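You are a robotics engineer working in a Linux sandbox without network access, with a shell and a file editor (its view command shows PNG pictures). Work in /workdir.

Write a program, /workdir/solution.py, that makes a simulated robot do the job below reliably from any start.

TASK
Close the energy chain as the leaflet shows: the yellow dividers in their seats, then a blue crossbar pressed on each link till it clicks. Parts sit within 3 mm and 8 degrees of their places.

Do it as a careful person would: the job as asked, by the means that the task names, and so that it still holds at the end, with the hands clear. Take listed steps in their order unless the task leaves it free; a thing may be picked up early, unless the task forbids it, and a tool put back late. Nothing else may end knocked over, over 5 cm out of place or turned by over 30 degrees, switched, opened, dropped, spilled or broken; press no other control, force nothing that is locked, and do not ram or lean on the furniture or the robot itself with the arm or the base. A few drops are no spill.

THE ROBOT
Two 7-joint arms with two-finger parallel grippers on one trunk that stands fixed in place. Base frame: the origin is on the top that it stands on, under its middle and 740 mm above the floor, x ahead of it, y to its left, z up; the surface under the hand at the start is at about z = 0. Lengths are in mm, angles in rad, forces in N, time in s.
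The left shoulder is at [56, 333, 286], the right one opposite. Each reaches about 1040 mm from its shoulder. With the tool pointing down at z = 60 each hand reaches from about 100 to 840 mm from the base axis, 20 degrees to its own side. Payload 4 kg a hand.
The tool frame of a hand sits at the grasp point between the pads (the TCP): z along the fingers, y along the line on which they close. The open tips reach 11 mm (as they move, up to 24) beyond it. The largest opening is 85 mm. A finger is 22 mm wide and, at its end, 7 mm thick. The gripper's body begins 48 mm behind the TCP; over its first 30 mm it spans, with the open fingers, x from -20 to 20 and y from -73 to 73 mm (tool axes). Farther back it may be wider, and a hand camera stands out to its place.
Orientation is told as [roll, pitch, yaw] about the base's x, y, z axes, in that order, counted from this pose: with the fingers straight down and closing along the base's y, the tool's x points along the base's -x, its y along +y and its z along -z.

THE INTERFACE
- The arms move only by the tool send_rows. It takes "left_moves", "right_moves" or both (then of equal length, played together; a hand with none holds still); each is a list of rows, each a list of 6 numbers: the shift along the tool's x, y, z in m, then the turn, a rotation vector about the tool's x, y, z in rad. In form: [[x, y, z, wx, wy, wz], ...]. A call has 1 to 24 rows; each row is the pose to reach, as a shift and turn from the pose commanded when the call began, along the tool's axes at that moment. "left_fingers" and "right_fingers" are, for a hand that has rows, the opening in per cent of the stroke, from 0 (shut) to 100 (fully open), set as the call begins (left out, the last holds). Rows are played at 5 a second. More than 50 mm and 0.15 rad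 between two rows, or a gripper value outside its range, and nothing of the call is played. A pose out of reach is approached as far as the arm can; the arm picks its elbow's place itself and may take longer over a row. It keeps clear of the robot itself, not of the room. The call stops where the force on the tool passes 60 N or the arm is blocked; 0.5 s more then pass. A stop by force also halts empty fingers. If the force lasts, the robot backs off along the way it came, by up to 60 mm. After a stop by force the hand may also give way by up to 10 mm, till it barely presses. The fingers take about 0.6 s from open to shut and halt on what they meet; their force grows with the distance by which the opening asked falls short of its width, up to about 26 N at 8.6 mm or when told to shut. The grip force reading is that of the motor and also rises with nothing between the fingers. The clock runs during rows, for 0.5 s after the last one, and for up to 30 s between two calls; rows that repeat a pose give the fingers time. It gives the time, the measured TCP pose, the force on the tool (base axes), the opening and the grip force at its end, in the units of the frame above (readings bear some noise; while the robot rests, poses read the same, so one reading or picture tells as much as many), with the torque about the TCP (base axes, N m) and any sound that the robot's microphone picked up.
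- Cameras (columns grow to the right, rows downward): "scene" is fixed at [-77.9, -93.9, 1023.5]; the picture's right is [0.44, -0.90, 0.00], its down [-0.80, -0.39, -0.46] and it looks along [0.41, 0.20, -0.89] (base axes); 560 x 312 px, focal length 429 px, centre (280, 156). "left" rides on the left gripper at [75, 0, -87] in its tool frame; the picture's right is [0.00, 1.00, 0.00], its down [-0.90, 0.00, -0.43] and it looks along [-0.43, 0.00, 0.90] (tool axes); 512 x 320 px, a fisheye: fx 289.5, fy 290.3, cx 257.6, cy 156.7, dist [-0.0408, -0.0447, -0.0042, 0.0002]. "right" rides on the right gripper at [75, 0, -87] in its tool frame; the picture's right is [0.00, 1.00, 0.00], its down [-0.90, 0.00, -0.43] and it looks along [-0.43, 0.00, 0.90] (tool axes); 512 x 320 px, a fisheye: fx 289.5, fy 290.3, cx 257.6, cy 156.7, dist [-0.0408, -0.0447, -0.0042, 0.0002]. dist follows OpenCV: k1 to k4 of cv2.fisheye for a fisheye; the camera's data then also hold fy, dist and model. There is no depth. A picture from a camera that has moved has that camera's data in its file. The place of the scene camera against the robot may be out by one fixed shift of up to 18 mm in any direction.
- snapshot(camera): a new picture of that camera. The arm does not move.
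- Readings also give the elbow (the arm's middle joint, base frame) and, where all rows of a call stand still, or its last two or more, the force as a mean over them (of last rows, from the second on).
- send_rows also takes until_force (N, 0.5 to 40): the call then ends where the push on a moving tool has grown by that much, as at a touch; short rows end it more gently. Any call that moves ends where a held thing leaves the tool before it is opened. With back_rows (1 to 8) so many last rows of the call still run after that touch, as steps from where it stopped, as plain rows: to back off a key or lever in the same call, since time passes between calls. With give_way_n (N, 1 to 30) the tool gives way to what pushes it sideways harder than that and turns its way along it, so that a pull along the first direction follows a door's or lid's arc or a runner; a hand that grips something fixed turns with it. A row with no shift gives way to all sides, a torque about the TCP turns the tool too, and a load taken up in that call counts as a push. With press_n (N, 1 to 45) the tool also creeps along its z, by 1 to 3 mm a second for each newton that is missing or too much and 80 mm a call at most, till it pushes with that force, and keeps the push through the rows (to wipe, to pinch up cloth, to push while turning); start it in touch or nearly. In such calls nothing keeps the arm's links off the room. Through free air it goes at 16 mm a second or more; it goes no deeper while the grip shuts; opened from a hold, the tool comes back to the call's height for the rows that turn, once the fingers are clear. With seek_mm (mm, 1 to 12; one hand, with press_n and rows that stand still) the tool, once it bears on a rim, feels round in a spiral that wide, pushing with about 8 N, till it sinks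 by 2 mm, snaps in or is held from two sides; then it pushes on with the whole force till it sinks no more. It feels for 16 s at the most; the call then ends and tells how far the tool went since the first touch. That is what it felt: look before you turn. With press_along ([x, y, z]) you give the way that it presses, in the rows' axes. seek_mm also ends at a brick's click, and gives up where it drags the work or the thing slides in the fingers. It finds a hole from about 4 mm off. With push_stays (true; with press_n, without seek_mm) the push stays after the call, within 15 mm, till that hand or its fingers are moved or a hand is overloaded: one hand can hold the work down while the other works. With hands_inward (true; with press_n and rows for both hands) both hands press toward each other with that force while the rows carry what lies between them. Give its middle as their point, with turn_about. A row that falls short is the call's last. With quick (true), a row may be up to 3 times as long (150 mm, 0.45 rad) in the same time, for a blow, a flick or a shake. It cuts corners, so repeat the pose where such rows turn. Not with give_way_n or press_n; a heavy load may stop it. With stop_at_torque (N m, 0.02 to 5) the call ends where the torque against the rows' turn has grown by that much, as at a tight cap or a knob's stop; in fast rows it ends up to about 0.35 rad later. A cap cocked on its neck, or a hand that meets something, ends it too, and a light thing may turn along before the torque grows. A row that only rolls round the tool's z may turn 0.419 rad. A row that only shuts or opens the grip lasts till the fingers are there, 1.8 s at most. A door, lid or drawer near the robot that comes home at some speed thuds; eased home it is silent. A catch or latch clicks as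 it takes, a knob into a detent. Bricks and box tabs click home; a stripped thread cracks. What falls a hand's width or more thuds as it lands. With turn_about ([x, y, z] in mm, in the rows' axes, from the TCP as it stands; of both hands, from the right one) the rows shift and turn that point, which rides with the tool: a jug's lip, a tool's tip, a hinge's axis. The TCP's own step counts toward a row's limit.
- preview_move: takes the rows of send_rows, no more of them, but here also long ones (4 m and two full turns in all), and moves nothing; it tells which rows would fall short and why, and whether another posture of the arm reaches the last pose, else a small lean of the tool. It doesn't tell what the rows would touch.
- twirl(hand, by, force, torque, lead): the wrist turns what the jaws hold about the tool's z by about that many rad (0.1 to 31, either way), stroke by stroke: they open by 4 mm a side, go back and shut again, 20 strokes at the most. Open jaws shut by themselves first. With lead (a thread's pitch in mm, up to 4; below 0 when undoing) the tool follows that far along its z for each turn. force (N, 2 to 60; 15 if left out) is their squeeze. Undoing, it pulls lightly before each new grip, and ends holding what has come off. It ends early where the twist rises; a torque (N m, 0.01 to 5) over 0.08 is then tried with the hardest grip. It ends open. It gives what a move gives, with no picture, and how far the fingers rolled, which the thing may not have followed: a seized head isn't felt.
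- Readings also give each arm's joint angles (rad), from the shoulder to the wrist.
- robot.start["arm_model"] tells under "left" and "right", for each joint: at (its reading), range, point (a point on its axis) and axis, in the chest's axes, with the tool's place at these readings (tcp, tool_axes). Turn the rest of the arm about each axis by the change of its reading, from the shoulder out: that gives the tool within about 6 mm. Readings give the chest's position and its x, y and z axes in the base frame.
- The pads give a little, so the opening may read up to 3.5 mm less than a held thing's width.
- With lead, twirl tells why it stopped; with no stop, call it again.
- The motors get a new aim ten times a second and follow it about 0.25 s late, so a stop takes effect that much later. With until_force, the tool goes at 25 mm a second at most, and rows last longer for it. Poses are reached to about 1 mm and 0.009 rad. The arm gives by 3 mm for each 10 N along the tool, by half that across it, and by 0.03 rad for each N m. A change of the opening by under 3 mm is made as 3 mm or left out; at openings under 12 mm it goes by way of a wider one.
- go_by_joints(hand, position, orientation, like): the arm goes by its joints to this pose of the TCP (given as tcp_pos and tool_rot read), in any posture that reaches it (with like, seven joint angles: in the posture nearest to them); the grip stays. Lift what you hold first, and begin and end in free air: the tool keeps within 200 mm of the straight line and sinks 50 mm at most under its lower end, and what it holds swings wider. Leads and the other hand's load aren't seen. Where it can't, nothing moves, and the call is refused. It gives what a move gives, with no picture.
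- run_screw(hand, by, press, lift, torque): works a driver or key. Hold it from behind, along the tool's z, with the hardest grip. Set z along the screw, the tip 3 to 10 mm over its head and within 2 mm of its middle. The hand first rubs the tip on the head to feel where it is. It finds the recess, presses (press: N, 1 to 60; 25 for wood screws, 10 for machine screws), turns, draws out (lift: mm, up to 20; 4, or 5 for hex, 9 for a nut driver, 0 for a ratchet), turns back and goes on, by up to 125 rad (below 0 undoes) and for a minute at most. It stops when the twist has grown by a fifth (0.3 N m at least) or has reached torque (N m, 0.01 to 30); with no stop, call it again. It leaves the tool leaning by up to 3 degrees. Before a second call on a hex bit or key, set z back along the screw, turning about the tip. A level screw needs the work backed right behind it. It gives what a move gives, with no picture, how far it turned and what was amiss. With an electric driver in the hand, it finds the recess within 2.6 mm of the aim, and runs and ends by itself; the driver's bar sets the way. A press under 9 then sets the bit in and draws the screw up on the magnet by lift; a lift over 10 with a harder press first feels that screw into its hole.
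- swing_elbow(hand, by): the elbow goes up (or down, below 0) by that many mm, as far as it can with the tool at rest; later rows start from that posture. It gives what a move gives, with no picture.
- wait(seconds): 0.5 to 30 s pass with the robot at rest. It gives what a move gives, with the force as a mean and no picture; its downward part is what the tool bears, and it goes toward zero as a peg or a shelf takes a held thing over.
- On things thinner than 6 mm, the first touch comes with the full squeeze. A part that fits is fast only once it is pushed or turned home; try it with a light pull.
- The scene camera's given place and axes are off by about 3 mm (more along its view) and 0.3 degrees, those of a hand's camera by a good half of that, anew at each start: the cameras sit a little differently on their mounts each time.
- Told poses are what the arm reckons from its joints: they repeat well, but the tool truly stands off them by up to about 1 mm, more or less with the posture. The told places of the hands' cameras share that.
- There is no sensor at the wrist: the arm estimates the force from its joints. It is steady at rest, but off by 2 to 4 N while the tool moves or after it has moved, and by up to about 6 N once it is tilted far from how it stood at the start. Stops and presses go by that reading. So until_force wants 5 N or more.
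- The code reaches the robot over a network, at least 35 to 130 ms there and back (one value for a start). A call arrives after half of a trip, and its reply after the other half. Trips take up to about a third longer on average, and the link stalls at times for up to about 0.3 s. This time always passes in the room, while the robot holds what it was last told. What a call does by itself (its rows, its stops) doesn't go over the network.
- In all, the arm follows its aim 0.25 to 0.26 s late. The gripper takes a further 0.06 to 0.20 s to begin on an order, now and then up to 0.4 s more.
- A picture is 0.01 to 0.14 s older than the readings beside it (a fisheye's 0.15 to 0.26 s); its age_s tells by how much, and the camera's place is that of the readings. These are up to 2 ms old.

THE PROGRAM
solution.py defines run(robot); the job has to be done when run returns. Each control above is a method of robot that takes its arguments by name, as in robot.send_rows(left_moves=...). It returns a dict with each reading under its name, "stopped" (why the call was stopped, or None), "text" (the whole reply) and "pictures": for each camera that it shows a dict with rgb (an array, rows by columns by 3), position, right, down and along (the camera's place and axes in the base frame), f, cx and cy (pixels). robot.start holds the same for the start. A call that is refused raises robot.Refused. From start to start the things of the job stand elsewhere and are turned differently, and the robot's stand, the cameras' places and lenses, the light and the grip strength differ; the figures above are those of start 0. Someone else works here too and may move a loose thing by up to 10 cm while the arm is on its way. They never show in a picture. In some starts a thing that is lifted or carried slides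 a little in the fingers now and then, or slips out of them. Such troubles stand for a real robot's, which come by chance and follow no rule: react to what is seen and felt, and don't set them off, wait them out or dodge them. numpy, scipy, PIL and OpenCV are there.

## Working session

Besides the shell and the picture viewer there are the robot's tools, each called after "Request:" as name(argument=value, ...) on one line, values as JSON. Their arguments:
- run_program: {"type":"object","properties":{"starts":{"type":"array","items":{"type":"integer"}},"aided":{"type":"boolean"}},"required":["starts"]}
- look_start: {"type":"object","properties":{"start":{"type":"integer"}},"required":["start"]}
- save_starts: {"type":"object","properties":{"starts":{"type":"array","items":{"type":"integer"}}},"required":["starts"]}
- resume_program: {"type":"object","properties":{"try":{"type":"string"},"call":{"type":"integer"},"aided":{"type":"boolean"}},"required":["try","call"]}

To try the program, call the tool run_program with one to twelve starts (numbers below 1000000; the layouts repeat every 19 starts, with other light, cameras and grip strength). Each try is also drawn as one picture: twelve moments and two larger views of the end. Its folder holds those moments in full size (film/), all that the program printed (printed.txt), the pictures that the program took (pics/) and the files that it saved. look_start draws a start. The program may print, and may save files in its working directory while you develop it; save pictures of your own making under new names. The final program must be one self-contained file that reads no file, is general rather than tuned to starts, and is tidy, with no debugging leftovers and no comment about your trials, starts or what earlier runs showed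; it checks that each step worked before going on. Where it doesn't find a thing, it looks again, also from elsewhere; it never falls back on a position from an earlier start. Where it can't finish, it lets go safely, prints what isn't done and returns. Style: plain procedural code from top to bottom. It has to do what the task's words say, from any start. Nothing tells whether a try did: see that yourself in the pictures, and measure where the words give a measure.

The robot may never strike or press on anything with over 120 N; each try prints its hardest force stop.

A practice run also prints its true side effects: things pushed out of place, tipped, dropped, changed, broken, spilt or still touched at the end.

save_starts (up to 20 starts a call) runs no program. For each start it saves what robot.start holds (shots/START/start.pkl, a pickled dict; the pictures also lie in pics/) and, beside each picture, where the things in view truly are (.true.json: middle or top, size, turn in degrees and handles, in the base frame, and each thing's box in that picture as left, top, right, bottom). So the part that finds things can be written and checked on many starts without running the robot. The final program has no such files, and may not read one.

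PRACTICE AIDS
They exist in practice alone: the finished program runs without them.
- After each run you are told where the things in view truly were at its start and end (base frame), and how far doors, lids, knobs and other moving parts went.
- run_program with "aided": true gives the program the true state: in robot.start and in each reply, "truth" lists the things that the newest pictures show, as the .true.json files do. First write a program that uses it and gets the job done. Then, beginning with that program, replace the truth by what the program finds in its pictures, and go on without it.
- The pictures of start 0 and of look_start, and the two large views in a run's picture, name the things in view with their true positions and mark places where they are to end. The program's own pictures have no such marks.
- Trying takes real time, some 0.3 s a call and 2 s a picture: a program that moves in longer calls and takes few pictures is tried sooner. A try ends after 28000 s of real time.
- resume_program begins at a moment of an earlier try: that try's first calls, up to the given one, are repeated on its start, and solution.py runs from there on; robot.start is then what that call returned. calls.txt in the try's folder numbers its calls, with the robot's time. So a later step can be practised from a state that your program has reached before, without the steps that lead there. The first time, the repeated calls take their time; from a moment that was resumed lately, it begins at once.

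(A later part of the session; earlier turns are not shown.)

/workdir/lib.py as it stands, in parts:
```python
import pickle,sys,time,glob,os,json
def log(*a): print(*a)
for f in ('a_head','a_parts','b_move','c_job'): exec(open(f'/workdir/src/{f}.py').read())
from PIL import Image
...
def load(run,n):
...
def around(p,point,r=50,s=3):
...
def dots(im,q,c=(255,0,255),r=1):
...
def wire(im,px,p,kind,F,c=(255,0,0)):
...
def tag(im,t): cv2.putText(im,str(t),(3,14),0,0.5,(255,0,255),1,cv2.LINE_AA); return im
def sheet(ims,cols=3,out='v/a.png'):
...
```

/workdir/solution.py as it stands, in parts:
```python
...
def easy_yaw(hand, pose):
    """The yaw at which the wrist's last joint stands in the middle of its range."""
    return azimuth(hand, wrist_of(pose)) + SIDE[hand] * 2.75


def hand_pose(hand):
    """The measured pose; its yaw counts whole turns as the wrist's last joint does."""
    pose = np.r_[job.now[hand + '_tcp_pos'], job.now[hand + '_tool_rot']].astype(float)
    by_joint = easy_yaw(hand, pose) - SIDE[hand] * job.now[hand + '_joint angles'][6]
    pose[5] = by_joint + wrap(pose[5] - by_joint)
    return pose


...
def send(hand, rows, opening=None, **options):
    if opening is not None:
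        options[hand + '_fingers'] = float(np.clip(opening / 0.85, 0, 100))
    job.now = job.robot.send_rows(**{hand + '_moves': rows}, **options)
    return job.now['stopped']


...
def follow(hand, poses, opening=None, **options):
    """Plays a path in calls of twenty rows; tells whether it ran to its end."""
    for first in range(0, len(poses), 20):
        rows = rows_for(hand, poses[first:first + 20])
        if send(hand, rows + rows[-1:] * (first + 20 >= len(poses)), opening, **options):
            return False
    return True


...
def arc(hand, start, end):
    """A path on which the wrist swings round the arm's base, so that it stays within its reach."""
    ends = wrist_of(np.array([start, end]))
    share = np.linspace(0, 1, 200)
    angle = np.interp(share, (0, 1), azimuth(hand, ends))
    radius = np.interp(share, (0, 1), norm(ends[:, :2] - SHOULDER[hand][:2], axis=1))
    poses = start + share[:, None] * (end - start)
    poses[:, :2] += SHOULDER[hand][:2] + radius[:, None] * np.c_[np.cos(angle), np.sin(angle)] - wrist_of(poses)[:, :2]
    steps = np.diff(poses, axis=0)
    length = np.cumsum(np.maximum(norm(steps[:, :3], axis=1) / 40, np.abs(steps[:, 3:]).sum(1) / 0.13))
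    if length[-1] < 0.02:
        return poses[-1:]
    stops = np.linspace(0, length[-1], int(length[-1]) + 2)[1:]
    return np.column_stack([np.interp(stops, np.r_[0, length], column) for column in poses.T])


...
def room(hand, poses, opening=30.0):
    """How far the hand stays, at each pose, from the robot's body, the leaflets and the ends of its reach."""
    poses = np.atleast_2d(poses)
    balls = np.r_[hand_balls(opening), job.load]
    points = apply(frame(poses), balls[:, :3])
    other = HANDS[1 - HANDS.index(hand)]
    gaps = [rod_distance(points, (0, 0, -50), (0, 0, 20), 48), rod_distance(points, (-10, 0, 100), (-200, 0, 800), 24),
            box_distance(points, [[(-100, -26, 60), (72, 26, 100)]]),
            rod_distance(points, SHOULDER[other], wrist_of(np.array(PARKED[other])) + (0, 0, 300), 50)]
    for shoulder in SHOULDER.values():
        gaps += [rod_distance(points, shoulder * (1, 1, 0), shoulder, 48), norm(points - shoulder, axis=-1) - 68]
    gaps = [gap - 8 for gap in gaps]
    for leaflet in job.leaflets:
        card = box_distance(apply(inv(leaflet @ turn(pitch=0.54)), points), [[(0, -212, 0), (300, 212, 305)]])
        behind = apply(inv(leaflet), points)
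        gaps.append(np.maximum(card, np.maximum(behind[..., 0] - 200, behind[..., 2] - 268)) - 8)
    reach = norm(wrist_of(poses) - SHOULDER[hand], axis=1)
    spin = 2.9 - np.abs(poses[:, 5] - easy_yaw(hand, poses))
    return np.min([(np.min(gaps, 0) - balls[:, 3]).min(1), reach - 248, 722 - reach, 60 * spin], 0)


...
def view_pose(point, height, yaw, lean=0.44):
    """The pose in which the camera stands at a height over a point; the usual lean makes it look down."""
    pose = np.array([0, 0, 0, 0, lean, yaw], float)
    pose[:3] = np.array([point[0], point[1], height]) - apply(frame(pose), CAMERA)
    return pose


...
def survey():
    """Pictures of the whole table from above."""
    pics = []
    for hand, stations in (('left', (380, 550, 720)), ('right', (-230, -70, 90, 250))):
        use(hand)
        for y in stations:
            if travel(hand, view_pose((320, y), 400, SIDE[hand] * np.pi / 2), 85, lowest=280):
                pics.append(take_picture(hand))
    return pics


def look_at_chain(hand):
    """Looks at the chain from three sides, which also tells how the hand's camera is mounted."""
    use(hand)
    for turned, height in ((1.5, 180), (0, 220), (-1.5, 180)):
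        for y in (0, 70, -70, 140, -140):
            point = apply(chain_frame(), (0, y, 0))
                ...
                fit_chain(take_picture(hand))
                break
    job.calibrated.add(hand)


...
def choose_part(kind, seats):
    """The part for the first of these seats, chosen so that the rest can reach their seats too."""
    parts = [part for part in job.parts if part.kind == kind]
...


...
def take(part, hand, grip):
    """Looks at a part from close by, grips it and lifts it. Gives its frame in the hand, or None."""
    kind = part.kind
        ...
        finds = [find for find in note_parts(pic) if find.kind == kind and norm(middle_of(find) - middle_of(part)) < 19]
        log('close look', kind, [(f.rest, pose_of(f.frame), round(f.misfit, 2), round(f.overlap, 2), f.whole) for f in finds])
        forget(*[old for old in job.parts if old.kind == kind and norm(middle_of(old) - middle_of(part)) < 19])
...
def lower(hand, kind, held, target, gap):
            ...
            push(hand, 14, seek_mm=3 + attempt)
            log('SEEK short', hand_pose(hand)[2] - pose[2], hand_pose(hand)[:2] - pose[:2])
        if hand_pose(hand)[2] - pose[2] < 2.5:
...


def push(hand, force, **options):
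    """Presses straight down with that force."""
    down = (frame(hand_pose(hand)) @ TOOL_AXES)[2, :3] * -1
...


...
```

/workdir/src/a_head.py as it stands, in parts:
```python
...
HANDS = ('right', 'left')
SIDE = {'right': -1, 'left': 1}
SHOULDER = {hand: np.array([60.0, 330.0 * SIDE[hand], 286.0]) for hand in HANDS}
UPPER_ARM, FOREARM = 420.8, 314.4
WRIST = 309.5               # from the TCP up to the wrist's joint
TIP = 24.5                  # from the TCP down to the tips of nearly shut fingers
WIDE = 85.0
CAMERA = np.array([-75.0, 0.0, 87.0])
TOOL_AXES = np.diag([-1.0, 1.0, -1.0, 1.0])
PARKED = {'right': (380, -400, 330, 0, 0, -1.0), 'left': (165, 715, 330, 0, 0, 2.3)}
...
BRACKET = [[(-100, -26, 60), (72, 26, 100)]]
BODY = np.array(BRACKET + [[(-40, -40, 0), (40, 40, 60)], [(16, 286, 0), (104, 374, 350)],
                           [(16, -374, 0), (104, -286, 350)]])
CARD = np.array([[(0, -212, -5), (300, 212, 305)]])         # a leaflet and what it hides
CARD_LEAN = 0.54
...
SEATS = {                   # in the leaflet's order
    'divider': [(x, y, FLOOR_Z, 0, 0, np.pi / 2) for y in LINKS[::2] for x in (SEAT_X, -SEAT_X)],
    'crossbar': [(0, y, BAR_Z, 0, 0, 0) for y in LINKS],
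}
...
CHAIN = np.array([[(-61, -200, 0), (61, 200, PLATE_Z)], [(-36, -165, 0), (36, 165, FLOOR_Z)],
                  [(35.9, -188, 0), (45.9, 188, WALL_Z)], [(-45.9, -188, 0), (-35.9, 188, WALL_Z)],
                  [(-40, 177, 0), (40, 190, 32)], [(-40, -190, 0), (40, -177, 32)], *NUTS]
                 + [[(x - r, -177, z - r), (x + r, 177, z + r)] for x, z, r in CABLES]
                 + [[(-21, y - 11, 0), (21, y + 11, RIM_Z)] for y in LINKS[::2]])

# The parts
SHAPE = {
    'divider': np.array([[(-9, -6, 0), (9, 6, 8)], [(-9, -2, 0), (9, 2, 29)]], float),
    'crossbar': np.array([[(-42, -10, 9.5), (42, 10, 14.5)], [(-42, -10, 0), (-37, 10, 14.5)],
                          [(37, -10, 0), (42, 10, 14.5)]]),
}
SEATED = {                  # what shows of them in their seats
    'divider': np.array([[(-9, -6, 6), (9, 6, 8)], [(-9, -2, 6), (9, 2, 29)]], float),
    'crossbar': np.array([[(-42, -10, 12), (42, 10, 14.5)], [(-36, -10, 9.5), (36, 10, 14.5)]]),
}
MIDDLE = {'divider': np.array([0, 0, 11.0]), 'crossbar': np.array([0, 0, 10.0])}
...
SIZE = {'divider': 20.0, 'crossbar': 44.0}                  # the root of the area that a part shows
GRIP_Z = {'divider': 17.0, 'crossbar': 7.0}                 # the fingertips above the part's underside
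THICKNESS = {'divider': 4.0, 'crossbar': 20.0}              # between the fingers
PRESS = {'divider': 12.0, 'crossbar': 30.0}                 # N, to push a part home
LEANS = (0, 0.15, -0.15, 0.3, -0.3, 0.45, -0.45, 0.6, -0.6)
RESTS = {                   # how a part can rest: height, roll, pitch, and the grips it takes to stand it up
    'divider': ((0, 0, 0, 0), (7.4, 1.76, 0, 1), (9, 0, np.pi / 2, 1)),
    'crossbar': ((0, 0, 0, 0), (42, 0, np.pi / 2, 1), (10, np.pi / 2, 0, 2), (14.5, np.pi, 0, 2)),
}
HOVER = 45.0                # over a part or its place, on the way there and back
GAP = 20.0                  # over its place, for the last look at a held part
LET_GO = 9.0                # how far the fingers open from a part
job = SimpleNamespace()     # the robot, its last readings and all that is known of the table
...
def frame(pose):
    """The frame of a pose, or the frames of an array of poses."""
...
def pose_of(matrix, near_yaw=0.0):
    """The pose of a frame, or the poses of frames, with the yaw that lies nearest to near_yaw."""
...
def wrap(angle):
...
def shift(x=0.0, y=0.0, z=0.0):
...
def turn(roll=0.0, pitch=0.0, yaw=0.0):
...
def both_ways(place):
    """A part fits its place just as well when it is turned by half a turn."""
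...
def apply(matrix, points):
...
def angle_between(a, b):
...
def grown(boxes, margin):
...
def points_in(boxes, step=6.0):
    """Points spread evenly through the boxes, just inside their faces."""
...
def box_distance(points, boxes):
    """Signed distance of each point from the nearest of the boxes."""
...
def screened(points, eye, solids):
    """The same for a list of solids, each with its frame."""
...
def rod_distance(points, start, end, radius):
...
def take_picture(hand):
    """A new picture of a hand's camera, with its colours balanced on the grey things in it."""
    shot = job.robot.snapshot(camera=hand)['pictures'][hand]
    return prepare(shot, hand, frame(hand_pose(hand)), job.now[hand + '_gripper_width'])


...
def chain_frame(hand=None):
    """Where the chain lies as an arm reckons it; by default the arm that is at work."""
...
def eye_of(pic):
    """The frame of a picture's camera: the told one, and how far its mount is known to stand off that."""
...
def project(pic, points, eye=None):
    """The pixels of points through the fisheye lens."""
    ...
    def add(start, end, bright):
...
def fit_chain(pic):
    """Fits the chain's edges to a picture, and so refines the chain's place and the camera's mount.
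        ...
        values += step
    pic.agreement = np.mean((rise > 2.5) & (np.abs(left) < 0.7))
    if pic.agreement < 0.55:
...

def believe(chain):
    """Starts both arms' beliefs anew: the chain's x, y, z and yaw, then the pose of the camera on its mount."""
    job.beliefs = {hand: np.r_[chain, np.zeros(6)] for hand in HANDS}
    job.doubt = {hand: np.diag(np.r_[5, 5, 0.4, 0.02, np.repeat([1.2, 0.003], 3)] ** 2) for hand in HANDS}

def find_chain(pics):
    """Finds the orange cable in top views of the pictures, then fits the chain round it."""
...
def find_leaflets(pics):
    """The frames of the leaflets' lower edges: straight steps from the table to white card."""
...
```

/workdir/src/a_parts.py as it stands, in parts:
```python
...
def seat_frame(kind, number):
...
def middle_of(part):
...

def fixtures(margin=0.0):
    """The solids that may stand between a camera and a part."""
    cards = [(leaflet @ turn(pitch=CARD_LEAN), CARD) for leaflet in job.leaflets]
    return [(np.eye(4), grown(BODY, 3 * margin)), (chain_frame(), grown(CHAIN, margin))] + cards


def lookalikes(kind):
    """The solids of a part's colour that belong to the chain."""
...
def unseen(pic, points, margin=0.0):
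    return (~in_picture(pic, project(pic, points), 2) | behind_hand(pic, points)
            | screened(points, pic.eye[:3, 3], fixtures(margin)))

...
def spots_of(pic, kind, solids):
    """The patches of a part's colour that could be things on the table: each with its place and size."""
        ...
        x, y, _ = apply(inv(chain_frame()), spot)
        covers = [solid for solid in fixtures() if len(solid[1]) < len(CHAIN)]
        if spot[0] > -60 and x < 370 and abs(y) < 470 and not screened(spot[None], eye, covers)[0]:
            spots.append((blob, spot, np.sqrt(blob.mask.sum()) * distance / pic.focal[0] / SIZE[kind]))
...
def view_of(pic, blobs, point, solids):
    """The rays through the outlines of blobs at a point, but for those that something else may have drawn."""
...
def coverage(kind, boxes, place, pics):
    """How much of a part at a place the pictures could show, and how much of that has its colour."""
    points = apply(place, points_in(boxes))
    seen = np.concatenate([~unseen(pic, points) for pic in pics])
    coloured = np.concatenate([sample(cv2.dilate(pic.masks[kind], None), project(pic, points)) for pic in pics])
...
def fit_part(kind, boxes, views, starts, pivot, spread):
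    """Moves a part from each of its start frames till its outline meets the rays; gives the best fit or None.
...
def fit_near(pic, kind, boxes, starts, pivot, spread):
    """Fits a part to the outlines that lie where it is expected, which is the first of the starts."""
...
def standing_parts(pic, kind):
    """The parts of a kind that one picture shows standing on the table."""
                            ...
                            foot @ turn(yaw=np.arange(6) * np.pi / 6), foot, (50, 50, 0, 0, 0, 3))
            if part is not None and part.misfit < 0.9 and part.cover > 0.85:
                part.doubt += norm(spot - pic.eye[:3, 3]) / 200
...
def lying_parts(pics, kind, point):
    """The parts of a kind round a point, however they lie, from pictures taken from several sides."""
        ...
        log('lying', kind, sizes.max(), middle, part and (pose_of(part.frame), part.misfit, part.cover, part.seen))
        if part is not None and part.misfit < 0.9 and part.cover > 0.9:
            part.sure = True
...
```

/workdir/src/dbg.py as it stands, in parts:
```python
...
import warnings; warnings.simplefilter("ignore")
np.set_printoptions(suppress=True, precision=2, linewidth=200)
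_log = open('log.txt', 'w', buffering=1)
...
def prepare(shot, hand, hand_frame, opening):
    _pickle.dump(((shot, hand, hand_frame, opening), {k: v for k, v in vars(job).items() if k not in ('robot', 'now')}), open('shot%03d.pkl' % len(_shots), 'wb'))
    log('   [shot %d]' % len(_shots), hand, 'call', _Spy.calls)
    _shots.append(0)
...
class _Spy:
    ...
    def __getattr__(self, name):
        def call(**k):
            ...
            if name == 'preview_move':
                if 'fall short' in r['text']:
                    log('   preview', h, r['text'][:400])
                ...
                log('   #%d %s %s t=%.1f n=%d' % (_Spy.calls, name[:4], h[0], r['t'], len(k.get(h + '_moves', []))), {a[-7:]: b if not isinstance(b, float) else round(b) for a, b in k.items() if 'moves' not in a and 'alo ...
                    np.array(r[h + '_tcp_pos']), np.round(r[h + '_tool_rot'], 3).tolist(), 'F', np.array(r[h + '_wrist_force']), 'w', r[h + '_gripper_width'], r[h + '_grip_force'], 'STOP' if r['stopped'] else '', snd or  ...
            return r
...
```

```bash
cd /workdir && cat > t2.py <<'E'
from lib import *
ims=[]
for run,n,k in (('3',27,'divider'),('4',21,'divider'),('5',18,'divider'),('3',13,'divider'),('8',38,'crossbar'),('8',39,'crossbar'),('8',31,'crossbar'),('2',36,'crossbar')):
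    p=load('010_start'+run,n); spot=apply(p.hand_frame,(0,0,-80))
    im,px=around(p,spot,75,2)
    for blob,s,size in spots_of(p,k,[]):
        if norm(s[:2]-spot[:2])<45:
            foot=shift(*s[:2],0); v=view_of(p,[blob],s,[])
            f=fit_part(k,SHAPE[k],[v],foot@turn(yaw=np.arange(6)*np.pi/6),foot,(50,50,0,0,0,3))
            print(run,n,s,size,len(v[1]),f and (f.misfit,f.cover,f.seen))
            if f: wire(im,px,p,k,f.frame,(255,0,0))
            dots(im,px(project(p,p.eye[:3,3]+100*v[1])),(0,255,0),0.7)
    ims.append(tag(im,run+':%d'%n))
sheet(ims,4)
E
python3 t2.py
```

```text
3 27 [ 68.52 -67.66  11.  ] 0.5798441208687093 55 (0.25330987184491927, 0.6805555555555556, 0.8571428571428571)
4 21 [434.3  -61.26  11.  ] 0.7875219004150387 82 (1.4690958020654317, 0.9047619047619048, 1.0)
5 18 [ 92.74 257.71  11.  ] 0.763685944160736 102 (0.35469380436384734, 0.9166666666666666, 1.0)
3 13 [132.96 124.42  11.  ] 0.7332638976245742 98 (0.40092863626632297, 0.9523809523809523, 1.0)
8 31 [ 97.36 159.31  10.  ] 0.9093940235705241 108 (0.5014369089974742, 0.9565217391304348, 1.0)
2 36 [199.95 363.08  10.  ] 0.7982239895052659 88 (0.43116106468498266, 0.8695652173913043, 1.0)
```

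View /workdir/v/a.png

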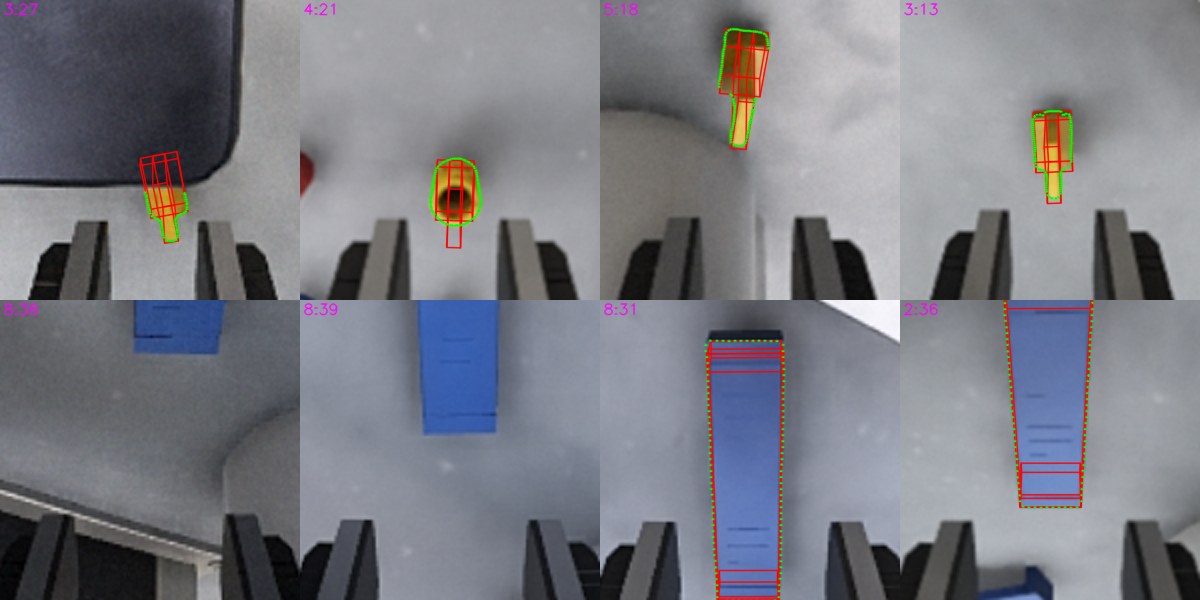

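```bash
cd /workdir && python3 - <<'E'
s=open('src/a_parts.py').read()
s=s.replace("part.misfit < 0.9 and part.cover > 0.85","part.misfit < 0.9 and part.cover > 0.75")
s=s.replace("part.misfit < 0.9 and part.cover > 0.9:","part.misfit < 0.9 and part.cover > 0.8:")
s=s.replace("seen = np.concatenate([~unseen(pic, points) for pic in pics])","seen = np.concatenate([~unseen(pic, points) for pic in pics])")
s=s.replace('''def fixtures(margin=0.0):
    """The solids that may stand between a camera and a part."""
    cards = [(leaflet @ turn(pitch=CARD_LEAN), CARD) for leaflet in job.leaflets]
    return [(np.eye(4), grown(BODY, 3 * margin)), (chain_frame(), grown(CHAIN, margin))] + cards
''','''def tall_things():
    """The robot's body and the leaflets, which may stand between a camera and a part."""
    return [(np.eye(4), grown(BODY, 5))] + [(leaflet @ turn(pitch=CARD_LEAN), CARD) for leaflet in job.leaflets]
''')
s=s.replace("| screened(points, pic.eye[:3, 3], fixtures(margin)))","| screened(points, pic.eye[:3, 3], tall_things() + [(chain_frame(pic.hand), grown(CHAIN, margin))]))")
s=s.replace('''        covers = [solid for solid in fixtures() if len(solid[1]) < len(CHAIN)]
        if spot[0] > -60 and x < 370 and abs(y) < 470 and not screened(spot[None], eye, covers)[0]:''','''        if spot[0] > -60 and x < 370 and abs(y) < 470 and not screened(spot[None], eye, tall_things())[0]:''')
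open('src/a_parts.py','w').write(s)
E
cat > src/b_move.py <<'E'


# ---------------------------------------------------------------- the room that a hand has

def azimuth(hand, point):
    """The direction of a point from an arm's base."""
    way = np.asarray(point)[..., :2] - SHOULDER[hand][:2]
    return np.arctan2(way[..., 1], way[..., 0])


def wrist_of(poses):
    return apply(frame(poses), [[0, 0, WRIST]])[..., 0, :]


def easy_yaw(hand, pose):
    """The yaw at which the wrist's last joint stands in the middle of its range."""
    return azimuth(hand, wrist_of(pose)) + SIDE[hand] * 2.75


def pose_for(hand, hand_frame):
    return pose_of(hand_frame, easy_yaw(hand, pose_of(hand_frame)))


def raised(pose, height):
    return np.asarray(pose, float) + (0, 0, height, 0, 0, 0)


def backed(pose, distance):
    """The pose from which the fingers come down on a part: as near to upright as the pads allow."""
    closing = frame(pose)[..., :3, 1]
    way = (0, 0, 1) - closing[..., 2:] * closing
    return pose + np.concatenate([distance * way / norm(way, axis=-1, keepdims=True), 0 * way], -1)


def hand_balls(opening):
    """Balls (x, y, z, radius) that cover the hand and the wrist, for one opening or for several."""
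    finger = [(x, y, -TIP, 0, 0.5) for x in (-11, 0, 11) for y in (0, 7)]       # last: its share of the opening
    finger += [(x, 3.5, 3.5 - TIP, 3.5, 0.5) for x in (-7.5, -2.5, 2.5, 7.5)]
    finger += [(x, y, z, 0, 0.5) for x in (-11, 11) for y, z in ((0, -12), (12, -15))]
    finger += [(x, 7, z, 7, 0.5) for x in (-4.5, 4.5) for z in (-12, -1)]
    finger += [(0, 16, 22, 19, 0.5), (0, 32, 45, 21, 0.25), (0, 52, 70, 21, 0), (-60, 30, 157, 27, 0)]
    middle = [(42, 0, 100, 24, 0), (-82, 0, 98, 23, 0), (0, 0, 270, 46, 0), (0, 0, WRIST, 50, 0)]
    middle += [(0, 0, z, 40, 0) for z in (84, 125, 170, 220)]
    balls = np.vstack([finger, np.multiply(finger, (1, -1, 1, 1, -1)), middle])
    return balls[:, :4] + np.multiply.outer(opening, balls[:, 4:] * (0, 1, 0, 0))


def room(hand, poses, balls):
    """How far the hand stays, at each pose, from the robot's body, the leaflets and the ends of its reach."""
    frames = frame(poses)
    points = apply(frames, balls[..., :3])
    other = HANDS[1 - HANDS.index(hand)]
    gaps = [rod_distance(points, (0, 0, -50), (0, 0, 20), 48), rod_distance(points, (-10, 0, 100), (-200, 0, 800), 24),
            rod_distance(points, SHOULDER[other], wrist_of(PARKED[other]) + (0, 0, 300), 50),
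            box_distance(points, BRACKET)]
    for shoulder in SHOULDER.values():
        gaps += [rod_distance(points, shoulder * (1, 1, 0), shoulder, 48), norm(points - shoulder, axis=-1) - 68]
    for leaflet in job.leaflets:
        behind = apply(inv(leaflet), points)
        card = box_distance(apply(turn(pitch=-CARD_LEAN), behind), CARD)
        gaps.append(np.maximum(card, np.maximum(behind[..., 0] - 200, behind[..., 2] - 268)))
    way = wrist_of(poses) - SHOULDER[hand]
    reach, heading = norm(way, axis=1), np.arctan2(way[:, 1], way[:, 0])
    dip = np.arccos(np.clip((reach ** 2 + FOREARM ** 2 - UPPER_ARM ** 2) / (2 * reach * FOREARM), -1, 1))
    forearm = turn(0, dip - np.arcsin(way[:, 2] / reach), heading)[:, :3, 0]
    bend = np.arccos(np.clip(-(forearm * frames[:, :3, 2]).sum(1), -1, 1))
    spin = np.abs(poses[:, 5] - easy_yaw(hand, poses))
    return np.min([(np.min(gaps, 0) - balls[..., 3]).min(1) - 8, reach - 248, 722 - reach,
                   100 * (2.0 - bend), 60 * (2.9 - spin)], 0)


def clutter(poses, balls):
    """How far the hand stays, at each pose, from the table and what is on it. Loose parts may be brushed."""
    points = apply(frame(poses), balls[..., :3])
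    radii = np.broadcast_to(balls[..., 3], points.shape[:2])
    gaps = points[..., 2] - radii
    low = gaps < 120
    solids = [(chain_frame(), CHAIN, 0)] + [(seat_frame(*seat), SHAPE[seat[0]], 0) for seat in job.seated]
    solids += [(part.frame, SHAPE[part.kind], 2) for part in job.parts]
    for place, boxes, give in solids:
        near = low.copy()
        local = apply(inv(place), points[low])
        close = box_distance(local, [[boxes[:, 0].min(0), boxes[:, 1].max(0)]]) < radii[low] + 30
        near[low] = close
        gaps[near] = np.minimum(gaps[near], box_distance(local[close], boxes) - radii[near] + give)
    return gaps.min(1)


# ---------------------------------------------------------------- moving the hands

def hand_pose(hand):
    """The measured pose; its yaw counts whole turns as the wrist's last joint does."""
    pose = np.r_[job.now[hand + '_tcp_pos'], job.now[hand + '_tool_rot']].astype(float)
    by_joint = easy_yaw(hand, pose) - SIDE[hand] * job.now[hand + '_joint angles'][6]
    pose[5] = by_joint + wrap(pose[5] - by_joint)
    return pose


def rows_for(hand, poses):
    steps = inv(frame(hand_pose(hand)) @ TOOL_AXES) @ frame(poses) @ TOOL_AXES
    turns = Rotation.from_matrix(steps[:, :3, :3]).as_rotvec()
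    for last, this in zip(turns, turns[1:]):
        if norm(this - last) > np.pi:
            this *= 1 - 2 * np.pi / norm(this)
    return np.c_[steps[:, :3, 3] / 1000, turns].tolist()


def send(hand, rows, opening=None, **options):
    """Plays rows and counts the clicks heard; tells whether they ran to their end."""
    if opening is not None:
        options[hand + '_fingers'] = float(np.clip(100 * opening / WIDE, 0, 100))
    try:
        job.now = job.robot.send_rows(**{hand + '_moves': rows}, **options)
    except job.robot.Refused:
        return False
    job.clicks += 'snap' in job.now['text']
    return not job.now['stopped']


def set_fingers(hand, opening):
    send(hand, [[0.0] * 6] * 3, opening)


def push(hand, force, **options):
    """Presses straight down with that force."""
    down = -(frame(hand_pose(hand)) @ TOOL_AXES)[2, :3]
    send(hand, [[0.0] * 6] * 6, press_n=force, press_along=down.tolist(), **options)


def follow(hand, poses, opening=None, **options):
    """Plays a path in calls of twenty rows; tells whether it ran to its end."""
    for first in range(0, len(poses), 20):
        rows = rows_for(hand, poses[first:first + 20])
        if not send(hand, rows + rows[-1:] * (first + 20 >= len(poses)), opening, **options):
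            return False
    return True


def line(start, end, step=30.0):
    count = int(max(norm(end[:3] - start[:3]) / step, np.abs(end[3:] - start[3:]).sum() / 0.12)) + 1
    return np.linspace(start, end, count + 1)[1:]


def move(hand, pose, step=30.0, opening=None, **options):
    """Goes straight to a pose nearby."""
    start = hand_pose(hand)
    return follow(hand, line(start, np.r_[pose[:5], start[5] + wrap(pose[5] - start[5])], step), opening, **options)


def arc(hand, start, end):
    """A path on which the wrist swings round the arm's base, so that it stays within its reach."""
    ends = wrist_of(np.array([start, end]))
    share = np.linspace(0, 1, 200)
    angle = np.interp(share, (0, 1), azimuth(hand, ends))
    radius = np.interp(share, (0, 1), norm(ends[:, :2] - SHOULDER[hand][:2], axis=1))
    poses = start + share[:, None] * (end - start)
    poses[:, :2] += SHOULDER[hand][:2] + radius[:, None] * np.c_[np.cos(angle), np.sin(angle)] - wrist_of(poses)[:, :2]
    steps = np.diff(poses, axis=0)
    length = np.cumsum(np.maximum(norm(steps[:, :3], axis=1) / 40, np.abs(steps[:, 3:]).sum(1) / 0.13))
    if length[-1] < 0.02:
        return poses[-1:]
    stops = np.linspace(0, length[-1], int(length[-1]) + 2)[1:]
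    return np.column_stack([np.interp(stops, np.r_[0, length], column) for column in poses.T])


def routes(hand, start, end, opening, lowest):
    """Paths that go up from start, across and down to end, the best first.

    Short and roomy ones are best, and with a load those that keep it beside the open chain.
    """
    balls = np.r_[hand_balls(opening), job.load]

    def least_room(poses):
        return min(room(hand, poses, balls).min(), clutter(poses, balls).min(), 15)

    enough = min(least_room(np.array([start, end])) - 4, 3)
    chain, paths = chain_frame(), []
    for height in (lowest, 170, 250, 330):
        up, over = (raised(pose, max(height - pose[2], 0)) for pose in (start, end))
        halfway = (up + over) / 2
        vias = [np.r_[x, halfway[1:]] for x in chain[0, 3] + np.array([0, 120])]
        vias += [np.r_[x, over[1:]] for x in chain[0, 3] + np.array([-110, 110])]
        ways = [[arc(hand, up, over)], [line(up, over, 40)]]
        for across in ways + [[arc(hand, up, via), arc(hand, via, over)] for via in vias]:
            path = np.vstack([line(start, up)[:None if up[2] > start[2] + 0.5 else 0], *across,
                              line(over, end)[:None if over[2] > end[2] + 0.5 else 0]])
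            least = least_room(path)
            over_chain = np.sum((np.abs(apply(inv(chain), path[:, :3])[:, :2]) < (70, 210)).all(1))
            if least >= enough:
                paths.append((len(path) - 3 * least + 2 * over_chain * bool(len(job.load)), path))
    return [path for _, path in sorted(paths, key=lambda entry: entry[0])]


def reachable(hand, path):
    picks = np.unique(np.linspace(0, len(path) - 1, 24).round().astype(int))
    try:
        return 'fall short' not in job.robot.preview_move(**{hand + '_moves': rows_for(hand, path[picks])})['text']
    except job.robot.Refused:
        return False


def travel(hand, pose, opening=None, lowest=110.0, then=()):
    """Takes a hand to a pose above the table, if the robot can go there and on along the paths in then."""
    widest = max(opening or 0, job.now[hand + '_gripper_width'])
    paths = routes(hand, hand_pose(hand), np.asarray(pose, float), widest, lowest)
    for path in paths[:2] + paths[2::5][:2]:
        if reachable(hand, np.vstack([path, *then])):
            return follow(hand, path, opening) and norm(hand_pose(hand)[:3] - pose[:3]) < 10
    return False


def park(hand):
    """Takes a hand out of the way, by its joints if it has no other way."""
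    if norm(hand_pose(hand)[:3] - PARKED[hand][:3]) > 20 and not travel(hand, PARKED[hand], lowest=170):
        move(hand, raised(hand_pose(hand), max(250 - hand_pose(hand)[2], 0)), until_force=20)
        try:
            job.now = job.robot.go_by_joints(hand=hand, position=PARKED[hand][:3], orientation=PARKED[hand][3:],
                                             like=job.robot.start[hand + '_joint angles'])
        except job.robot.Refused:
            print(f'The {hand} hand finds no way aside.')
E
cat > src/c_job.py <<'E'


# ---------------------------------------------------------------- knowing the table

def view_pose(point, height, yaw, lean=0.44):
    """The pose in which the camera stands at a height over a point; the usual lean makes it look down."""
    pose = np.array([0, 0, 0, 0, lean, yaw], float)
    pose[:3] = np.array([point[0], point[1], height]) - apply(frame(pose), CAMERA)
    return pose


def survey():
    """Pictures of the whole table from above."""
    pics = []
    for hand, other, stations in (('left', 'right', (380, 550, 720)), ('right', 'left', (-230, -70, 90, 250))):
        park(other)
        for y in stations:
            if travel(hand, view_pose((320, y), 400, SIDE[hand] * np.pi / 2), WIDE, lowest=280):
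                pics.append(take_picture(hand))
    return pics


def use(hand):
    """Gives the table to one hand. The first time, it looks at the chain from three sides to set its camera by."""
    park(HANDS[1 - HANDS.index(hand)])
    job.hand = hand
    if hand in job.calibrated:
        return
    job.calibrated.add(hand)
    pics = []
    for turned, height in ((1.5, 180), (0, 220), (-1.5, 180)):
        for y in (0, 70, -70, 140, -140):
            point = apply(chain_frame(), (0, y, 0))
            pose = view_pose(point, height, easy_yaw(hand, np.r_[point, 0, 0, 0]) + turned, 0.3)
            if room(hand, pose[None], hand_balls(WIDE))[0] > 10 and travel(hand, pose, WIDE, lowest=90):
                pics.append(take_picture(hand))
                break
    for _ in range(2):
        job.doubt[hand] = FIRST_DOUBT
        for pic in pics:
            fit_chain(pic)
    log('calibrated', hand, job.beliefs[hand], [getattr(pic, 'agreement', 0) for pic in pics])


def view_costs(hand, point, distance):
    """Poses from which a hand's camera could look at a point, and what speaks against each."""
    poses = np.array([(0, 0, more + distance, 0, lean, yaw) for more in (0, 70, 160)
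                      for lean in (-0.6, -0.3, 0, 0.4, 0.7) for yaw in np.arange(12) * np.pi / 6])
    frames = shift(*point) @ frame(poses * (0, 0, 0, 1, 1, 1)) @ frame(poses * (0, 0, 1, 0, 0, 0))
    costs, poses = (poses[:, 2] - distance) / 100, pose_for(hand, frames)
    eyes = apply(frames, CAMERA[None])[:, 0]
    for height in (5, 15, 30):
        costs += screened(eyes, point + (0, 0, height - MIDDLE['divider'][2]), tall_things() + [(chain_frame(), CHAIN)])
    costs[(room(hand, poses, hand_balls(WIDE)) < 8) | (clutter(poses, hand_balls(WIDE)) < 15)] = np.inf
    return poses, costs + 0.5 * np.abs(poses[:, 4]), (eyes - point) / norm(eyes - point, axis=1, keepdims=True)


def look_at(point, distance, count=3):
    """Pictures of a point from sides that lie well apart."""
    pics, sides = [], []
    options = {hand: view_costs(hand, point, distance) for hand in HANDS}
    for hand in sorted(HANDS, key=lambda hand: np.sort(options[hand][1])[:25].mean() - 0.3 * (hand == job.hand)):
        poses, costs, ways = options[hand]
        for _ in range(count + 4):
            apart = np.min([np.full(len(ways), 0.75)] + [norm(ways - side, axis=1) for side in sides], 0)
            best = np.argmin(costs - 4 * apart + 0.1 * np.abs(poses[:, 5] - hand_pose(hand)[5]))
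            if len(pics) == count or np.isinf(costs[best]):
                break
            use(hand)
            costs[best] = np.inf
            if travel(hand, poses[best], WIDE):
                pics.append(take_picture(hand))
                sides.append(ways[best])
        if len(pics) >= min(count, 2):
            break
    return pics


def parts_near(kind, point, radius):
    return [part for part in job.parts if part.kind == kind and norm((middle_of(part) - point)[:2]) < radius]


def forget(parts):
    job.parts = [old for old in job.parts if not any(old is part for part in parts)]


def note_parts(pic):
    """Lists the parts that stand in a picture; of two views of a part the better one stays."""
    finds = [part for kind in SHAPE for part in standing_parts(pic, kind)]
    for part in finds:
        same = parts_near(part.kind, middle_of(part), 19)
        forget(same)
        job.parts.append(min(same + [part], key=lambda find: find.doubt - 10 * find.sure))
    return finds


def examine(kind, point):
    """Looks at a spot from several sides, and lists anew the parts there, loose or seated."""
    pics = look_at(point, 80)
    forget(parts_near(kind, point, 30))
    for part in lying_parts(pics, kind, point) if len(pics) > 1 else []:
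        forget(parts_near(kind, middle_of(part), 15))
        for number in range(6):
            errors = inv(both_ways(seat_frame(kind, number))) @ part.frame
            if (np.abs(pose_of(errors)) < (2.5, 2.5, 2.5, 0.2, 0.2, 0.2)).all(1).any():
                job.seated.add((kind, number))
                break
        else:
            job.parts.append(part)


def known(kind):
    return sum(part.kind == kind for part in job.parts) + sum(seat[0] == kind for seat in job.seated)


def search(kind, point=None):
    """Looks for a part that isn't on the list: round a point first, then all over the table."""
    wanted = known(kind) + 1
    grid = [(x, y, 11) for x in (-170, 0, 150) for y in (-320, -110, 110, 300)] + [(300, -300, 11), (300, 300, 11)]
    stations = list(apply(chain_frame(), grid))
    if point is not None:
        point = np.r_[point[:2], 11]
        stations = [point] + sorted(stations, key=lambda station: norm(station - point))
    examined = []
    for station in stations:
        solids = lookalikes(kind) + [(part.frame, grown(SHAPE[kind], 7)) for part in job.parts if part.kind == kind]
        spots = [spot for pic in look_at(station, 200) for _, spot, size in spots_of(pic, kind, solids)
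                 if 0.25 < size < 2 and norm(spot - station) < 220]
        log('search', kind, station, np.array(spots))
        for spot in sorted(spots, key=lambda spot: norm(spot - station)):
            if all(norm(spot - old) > 35 for old in examined):
                examined.append(spot)
                examine(kind, spot)
                if known(kind) >= wanted:
                    return True
    return False


def find_again(kind, point):
    """Finds a part that was last known at a point, and is off the list."""
    wanted = known(kind) + 1
    examine(kind, point)
    if known(kind) < wanted and known(kind) < 6:
        search(kind, point)


def sits(pic, kind, number):
    """Whether a picture shows a part in its seat."""
    chain = fit_chain(pic)
    place = seat_frame(kind, number) if chain is None else chain @ frame(SEATS[kind][number])
    job.seated.discard((kind, number))
    part = fit_near(pic, kind, SEATED[kind], place[None], place, (3, 3, 0, 0, 0, 0))
    log('sits', kind, part and (pose_of(inv(place) @ part.frame)[:2], part.misfit, part.cover, part.seen))
    return part is not None and part.misfit < 1.3 and part.cover > 0.8 and norm((part.frame - place)[:3, 3]) < 2.5


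# ---------------------------------------------------------------- choosing grips

def all_grips(kind):
    """The ways to pinch a part. Each has the hand's frame in the part's; the first ones fit into the seats."""
    pinches = [(shift(z=GRIP_Z[kind] + 6 * abs(np.sin(lean))) @ turn(pitch=lean), THICKNESS[kind], 0) for lean in LEANS]
    for closing in (turn(), turn(yaw=np.pi / 2), turn(roll=np.pi / 2)):
        boxes = np.sort(apply(inv(closing), SHAPE[kind]), 1)
        spots = np.mgrid[-42.25:43, 0:1, -42.25:43].reshape(3, -1).T
        inside = ((spots[:, None] > boxes[:, 0]) & (spots[:, None] < boxes[:, 1]))[..., ::2].all(2)
        spots, inside = spots[inside.any(1)], inside[inside.any(1)]
        left, right = np.where(inside, boxes[:, 0, 1], 99).min(1), np.where(inside, boxes[:, 1, 1], -99).max(1)
        for axes in turn(pitch=np.arange(36) * np.pi / 18):
            across, _, up = apply(axes.T, spots).T
            for x, depth in itertools.product(np.linspace(across.min(), across.max(), 9), (6, 9, 12, 16, 20, 26)):
                z = up[np.abs(across - x) < 11].max() - depth
                between = (np.abs(across - x) < 12.5) & (up > z - 1.5)
                low, high = left[between].min(), right[between].max()
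                area = np.sum((np.abs(across - x) < 11) & (up > z) & (left == low) & (right == high))
                if area > 45 and high - low < 50:
                    pinches.append((closing @ axes @ shift(x, (low + high) / 2, z), high - low, 15 + 1500 / area))
    grips = [(hand_frame, thickness, thickness + more, cost + tight, cost == 0) for tips, thickness, cost in pinches
             for hand_frame in both_ways(tips @ shift(z=TIP)) for more, tight in ((15, 0), (8, 10))]
    return np.array(grips, [('frame', float, (4, 4)), ('thickness', float), ('opening', float), ('cost', float),
                            ('seats', bool)])


def slant_costs(frames, openings):
    """What speaks against hand frames wherever on the table they are: how they lean, and how low they come."""
    tilt, roll = np.arccos(np.clip(frames[:, 2, 2], -1, 1)), np.abs(frames[:, 2, 1])
    costs = 20 * tilt + 40 * np.maximum(tilt - 0.6, 0) + 40 * roll + 3 * (frames[:, 2, 0] > 0.05)
    costs[(tilt > 1.3) | (roll > 0.6)] = np.inf
    left = np.flatnonzero(np.isfinite(costs))
    balls = hand_balls(openings[left])
    lowest = (apply(frames[left], balls[..., :3])[..., 2] - balls[..., 3]).min(1, initial=99)
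    costs[left] += np.where(lowest < 1, np.inf, 3 * np.maximum(4 - lowest, 0))
    return costs


def stance_costs(hand, frames, openings):
    """What speaks against each of these hand frames for taking a part or setting it down."""
    openings = np.broadcast_to(openings, len(frames))
    costs = slant_costs(frames, openings)
    left = np.flatnonzero(np.isfinite(costs))
    if not len(left):
        return costs
    poses, balls = pose_for(hand, frames[left]), hand_balls(openings[left])
    space = np.minimum(room(hand, poses, balls), room(hand, backed(poses, HOVER), balls))
    crowd = np.min([clutter(backed(poses, distance), balls) for distance in (0, 12, 28)], 0)
    costs[left] += (np.maximum(15 - space, 0) + 4 * np.maximum(4 - crowd, 0)
                    + 2 * np.abs(poses[:, 5] - easy_yaw(hand, poses)))
    barred = (space < 0) | (crowd < 0.3)
    for other, pose in job.out_of_reach:
        barred |= (other == hand) & (np.abs(poses - pose) < (8, 8, 8, 0.1, 0.1, 0.2)).all(1)
    costs[left[barred]] = np.inf
    return costs


def taking_costs(kind, places, grips):
    """The cost of taking a part, by hand, place and grip. The camera has to see it from above first."""
    costs = np.array([stance_costs(hand, (places[:, None] @ grips['frame']).reshape(-1, 4, 4),
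                                   np.tile(grips['opening'], len(places))) for hand in HANDS])
    eyes = apply(places[:, None] @ grips['frame'], CAMERA[None])[:, :, 0] + (0, 0, HOVER)
    blind = [screened(row, apply(place, MIDDLE[kind]), tall_things()) for row, place in zip(eyes, places)]
    return costs.reshape(2, len(places), -1) + grips['cost'] + 40 * np.array(blind)


def seating_costs(kind, number, grips):
    """The cost of setting a part into its seat, by hand and grip."""
    frames = (both_ways(seat_frame(kind, number))[:, None] @ grips['frame']).reshape(-1, 4, 4)
    return np.array([stance_costs(hand, frames, THICKNESS[kind] + LET_GO).reshape(2, -1).min(0) for hand in HANDS])


def seat_grips(kind):
    return job.grips[kind][job.grips[kind]['seats']]


def choose_part(kind, numbers):
    """The part for the first of these seats, chosen so that the rest can reach their seats too."""
    parts = [part for part in job.parts if part.kind == kind]
    grips = seat_grips(kind)
    taking = taking_costs(kind, np.array([part.frame for part in parts]), grips)
    seating = np.array([seating_costs(kind, number, grips) for number in numbers])
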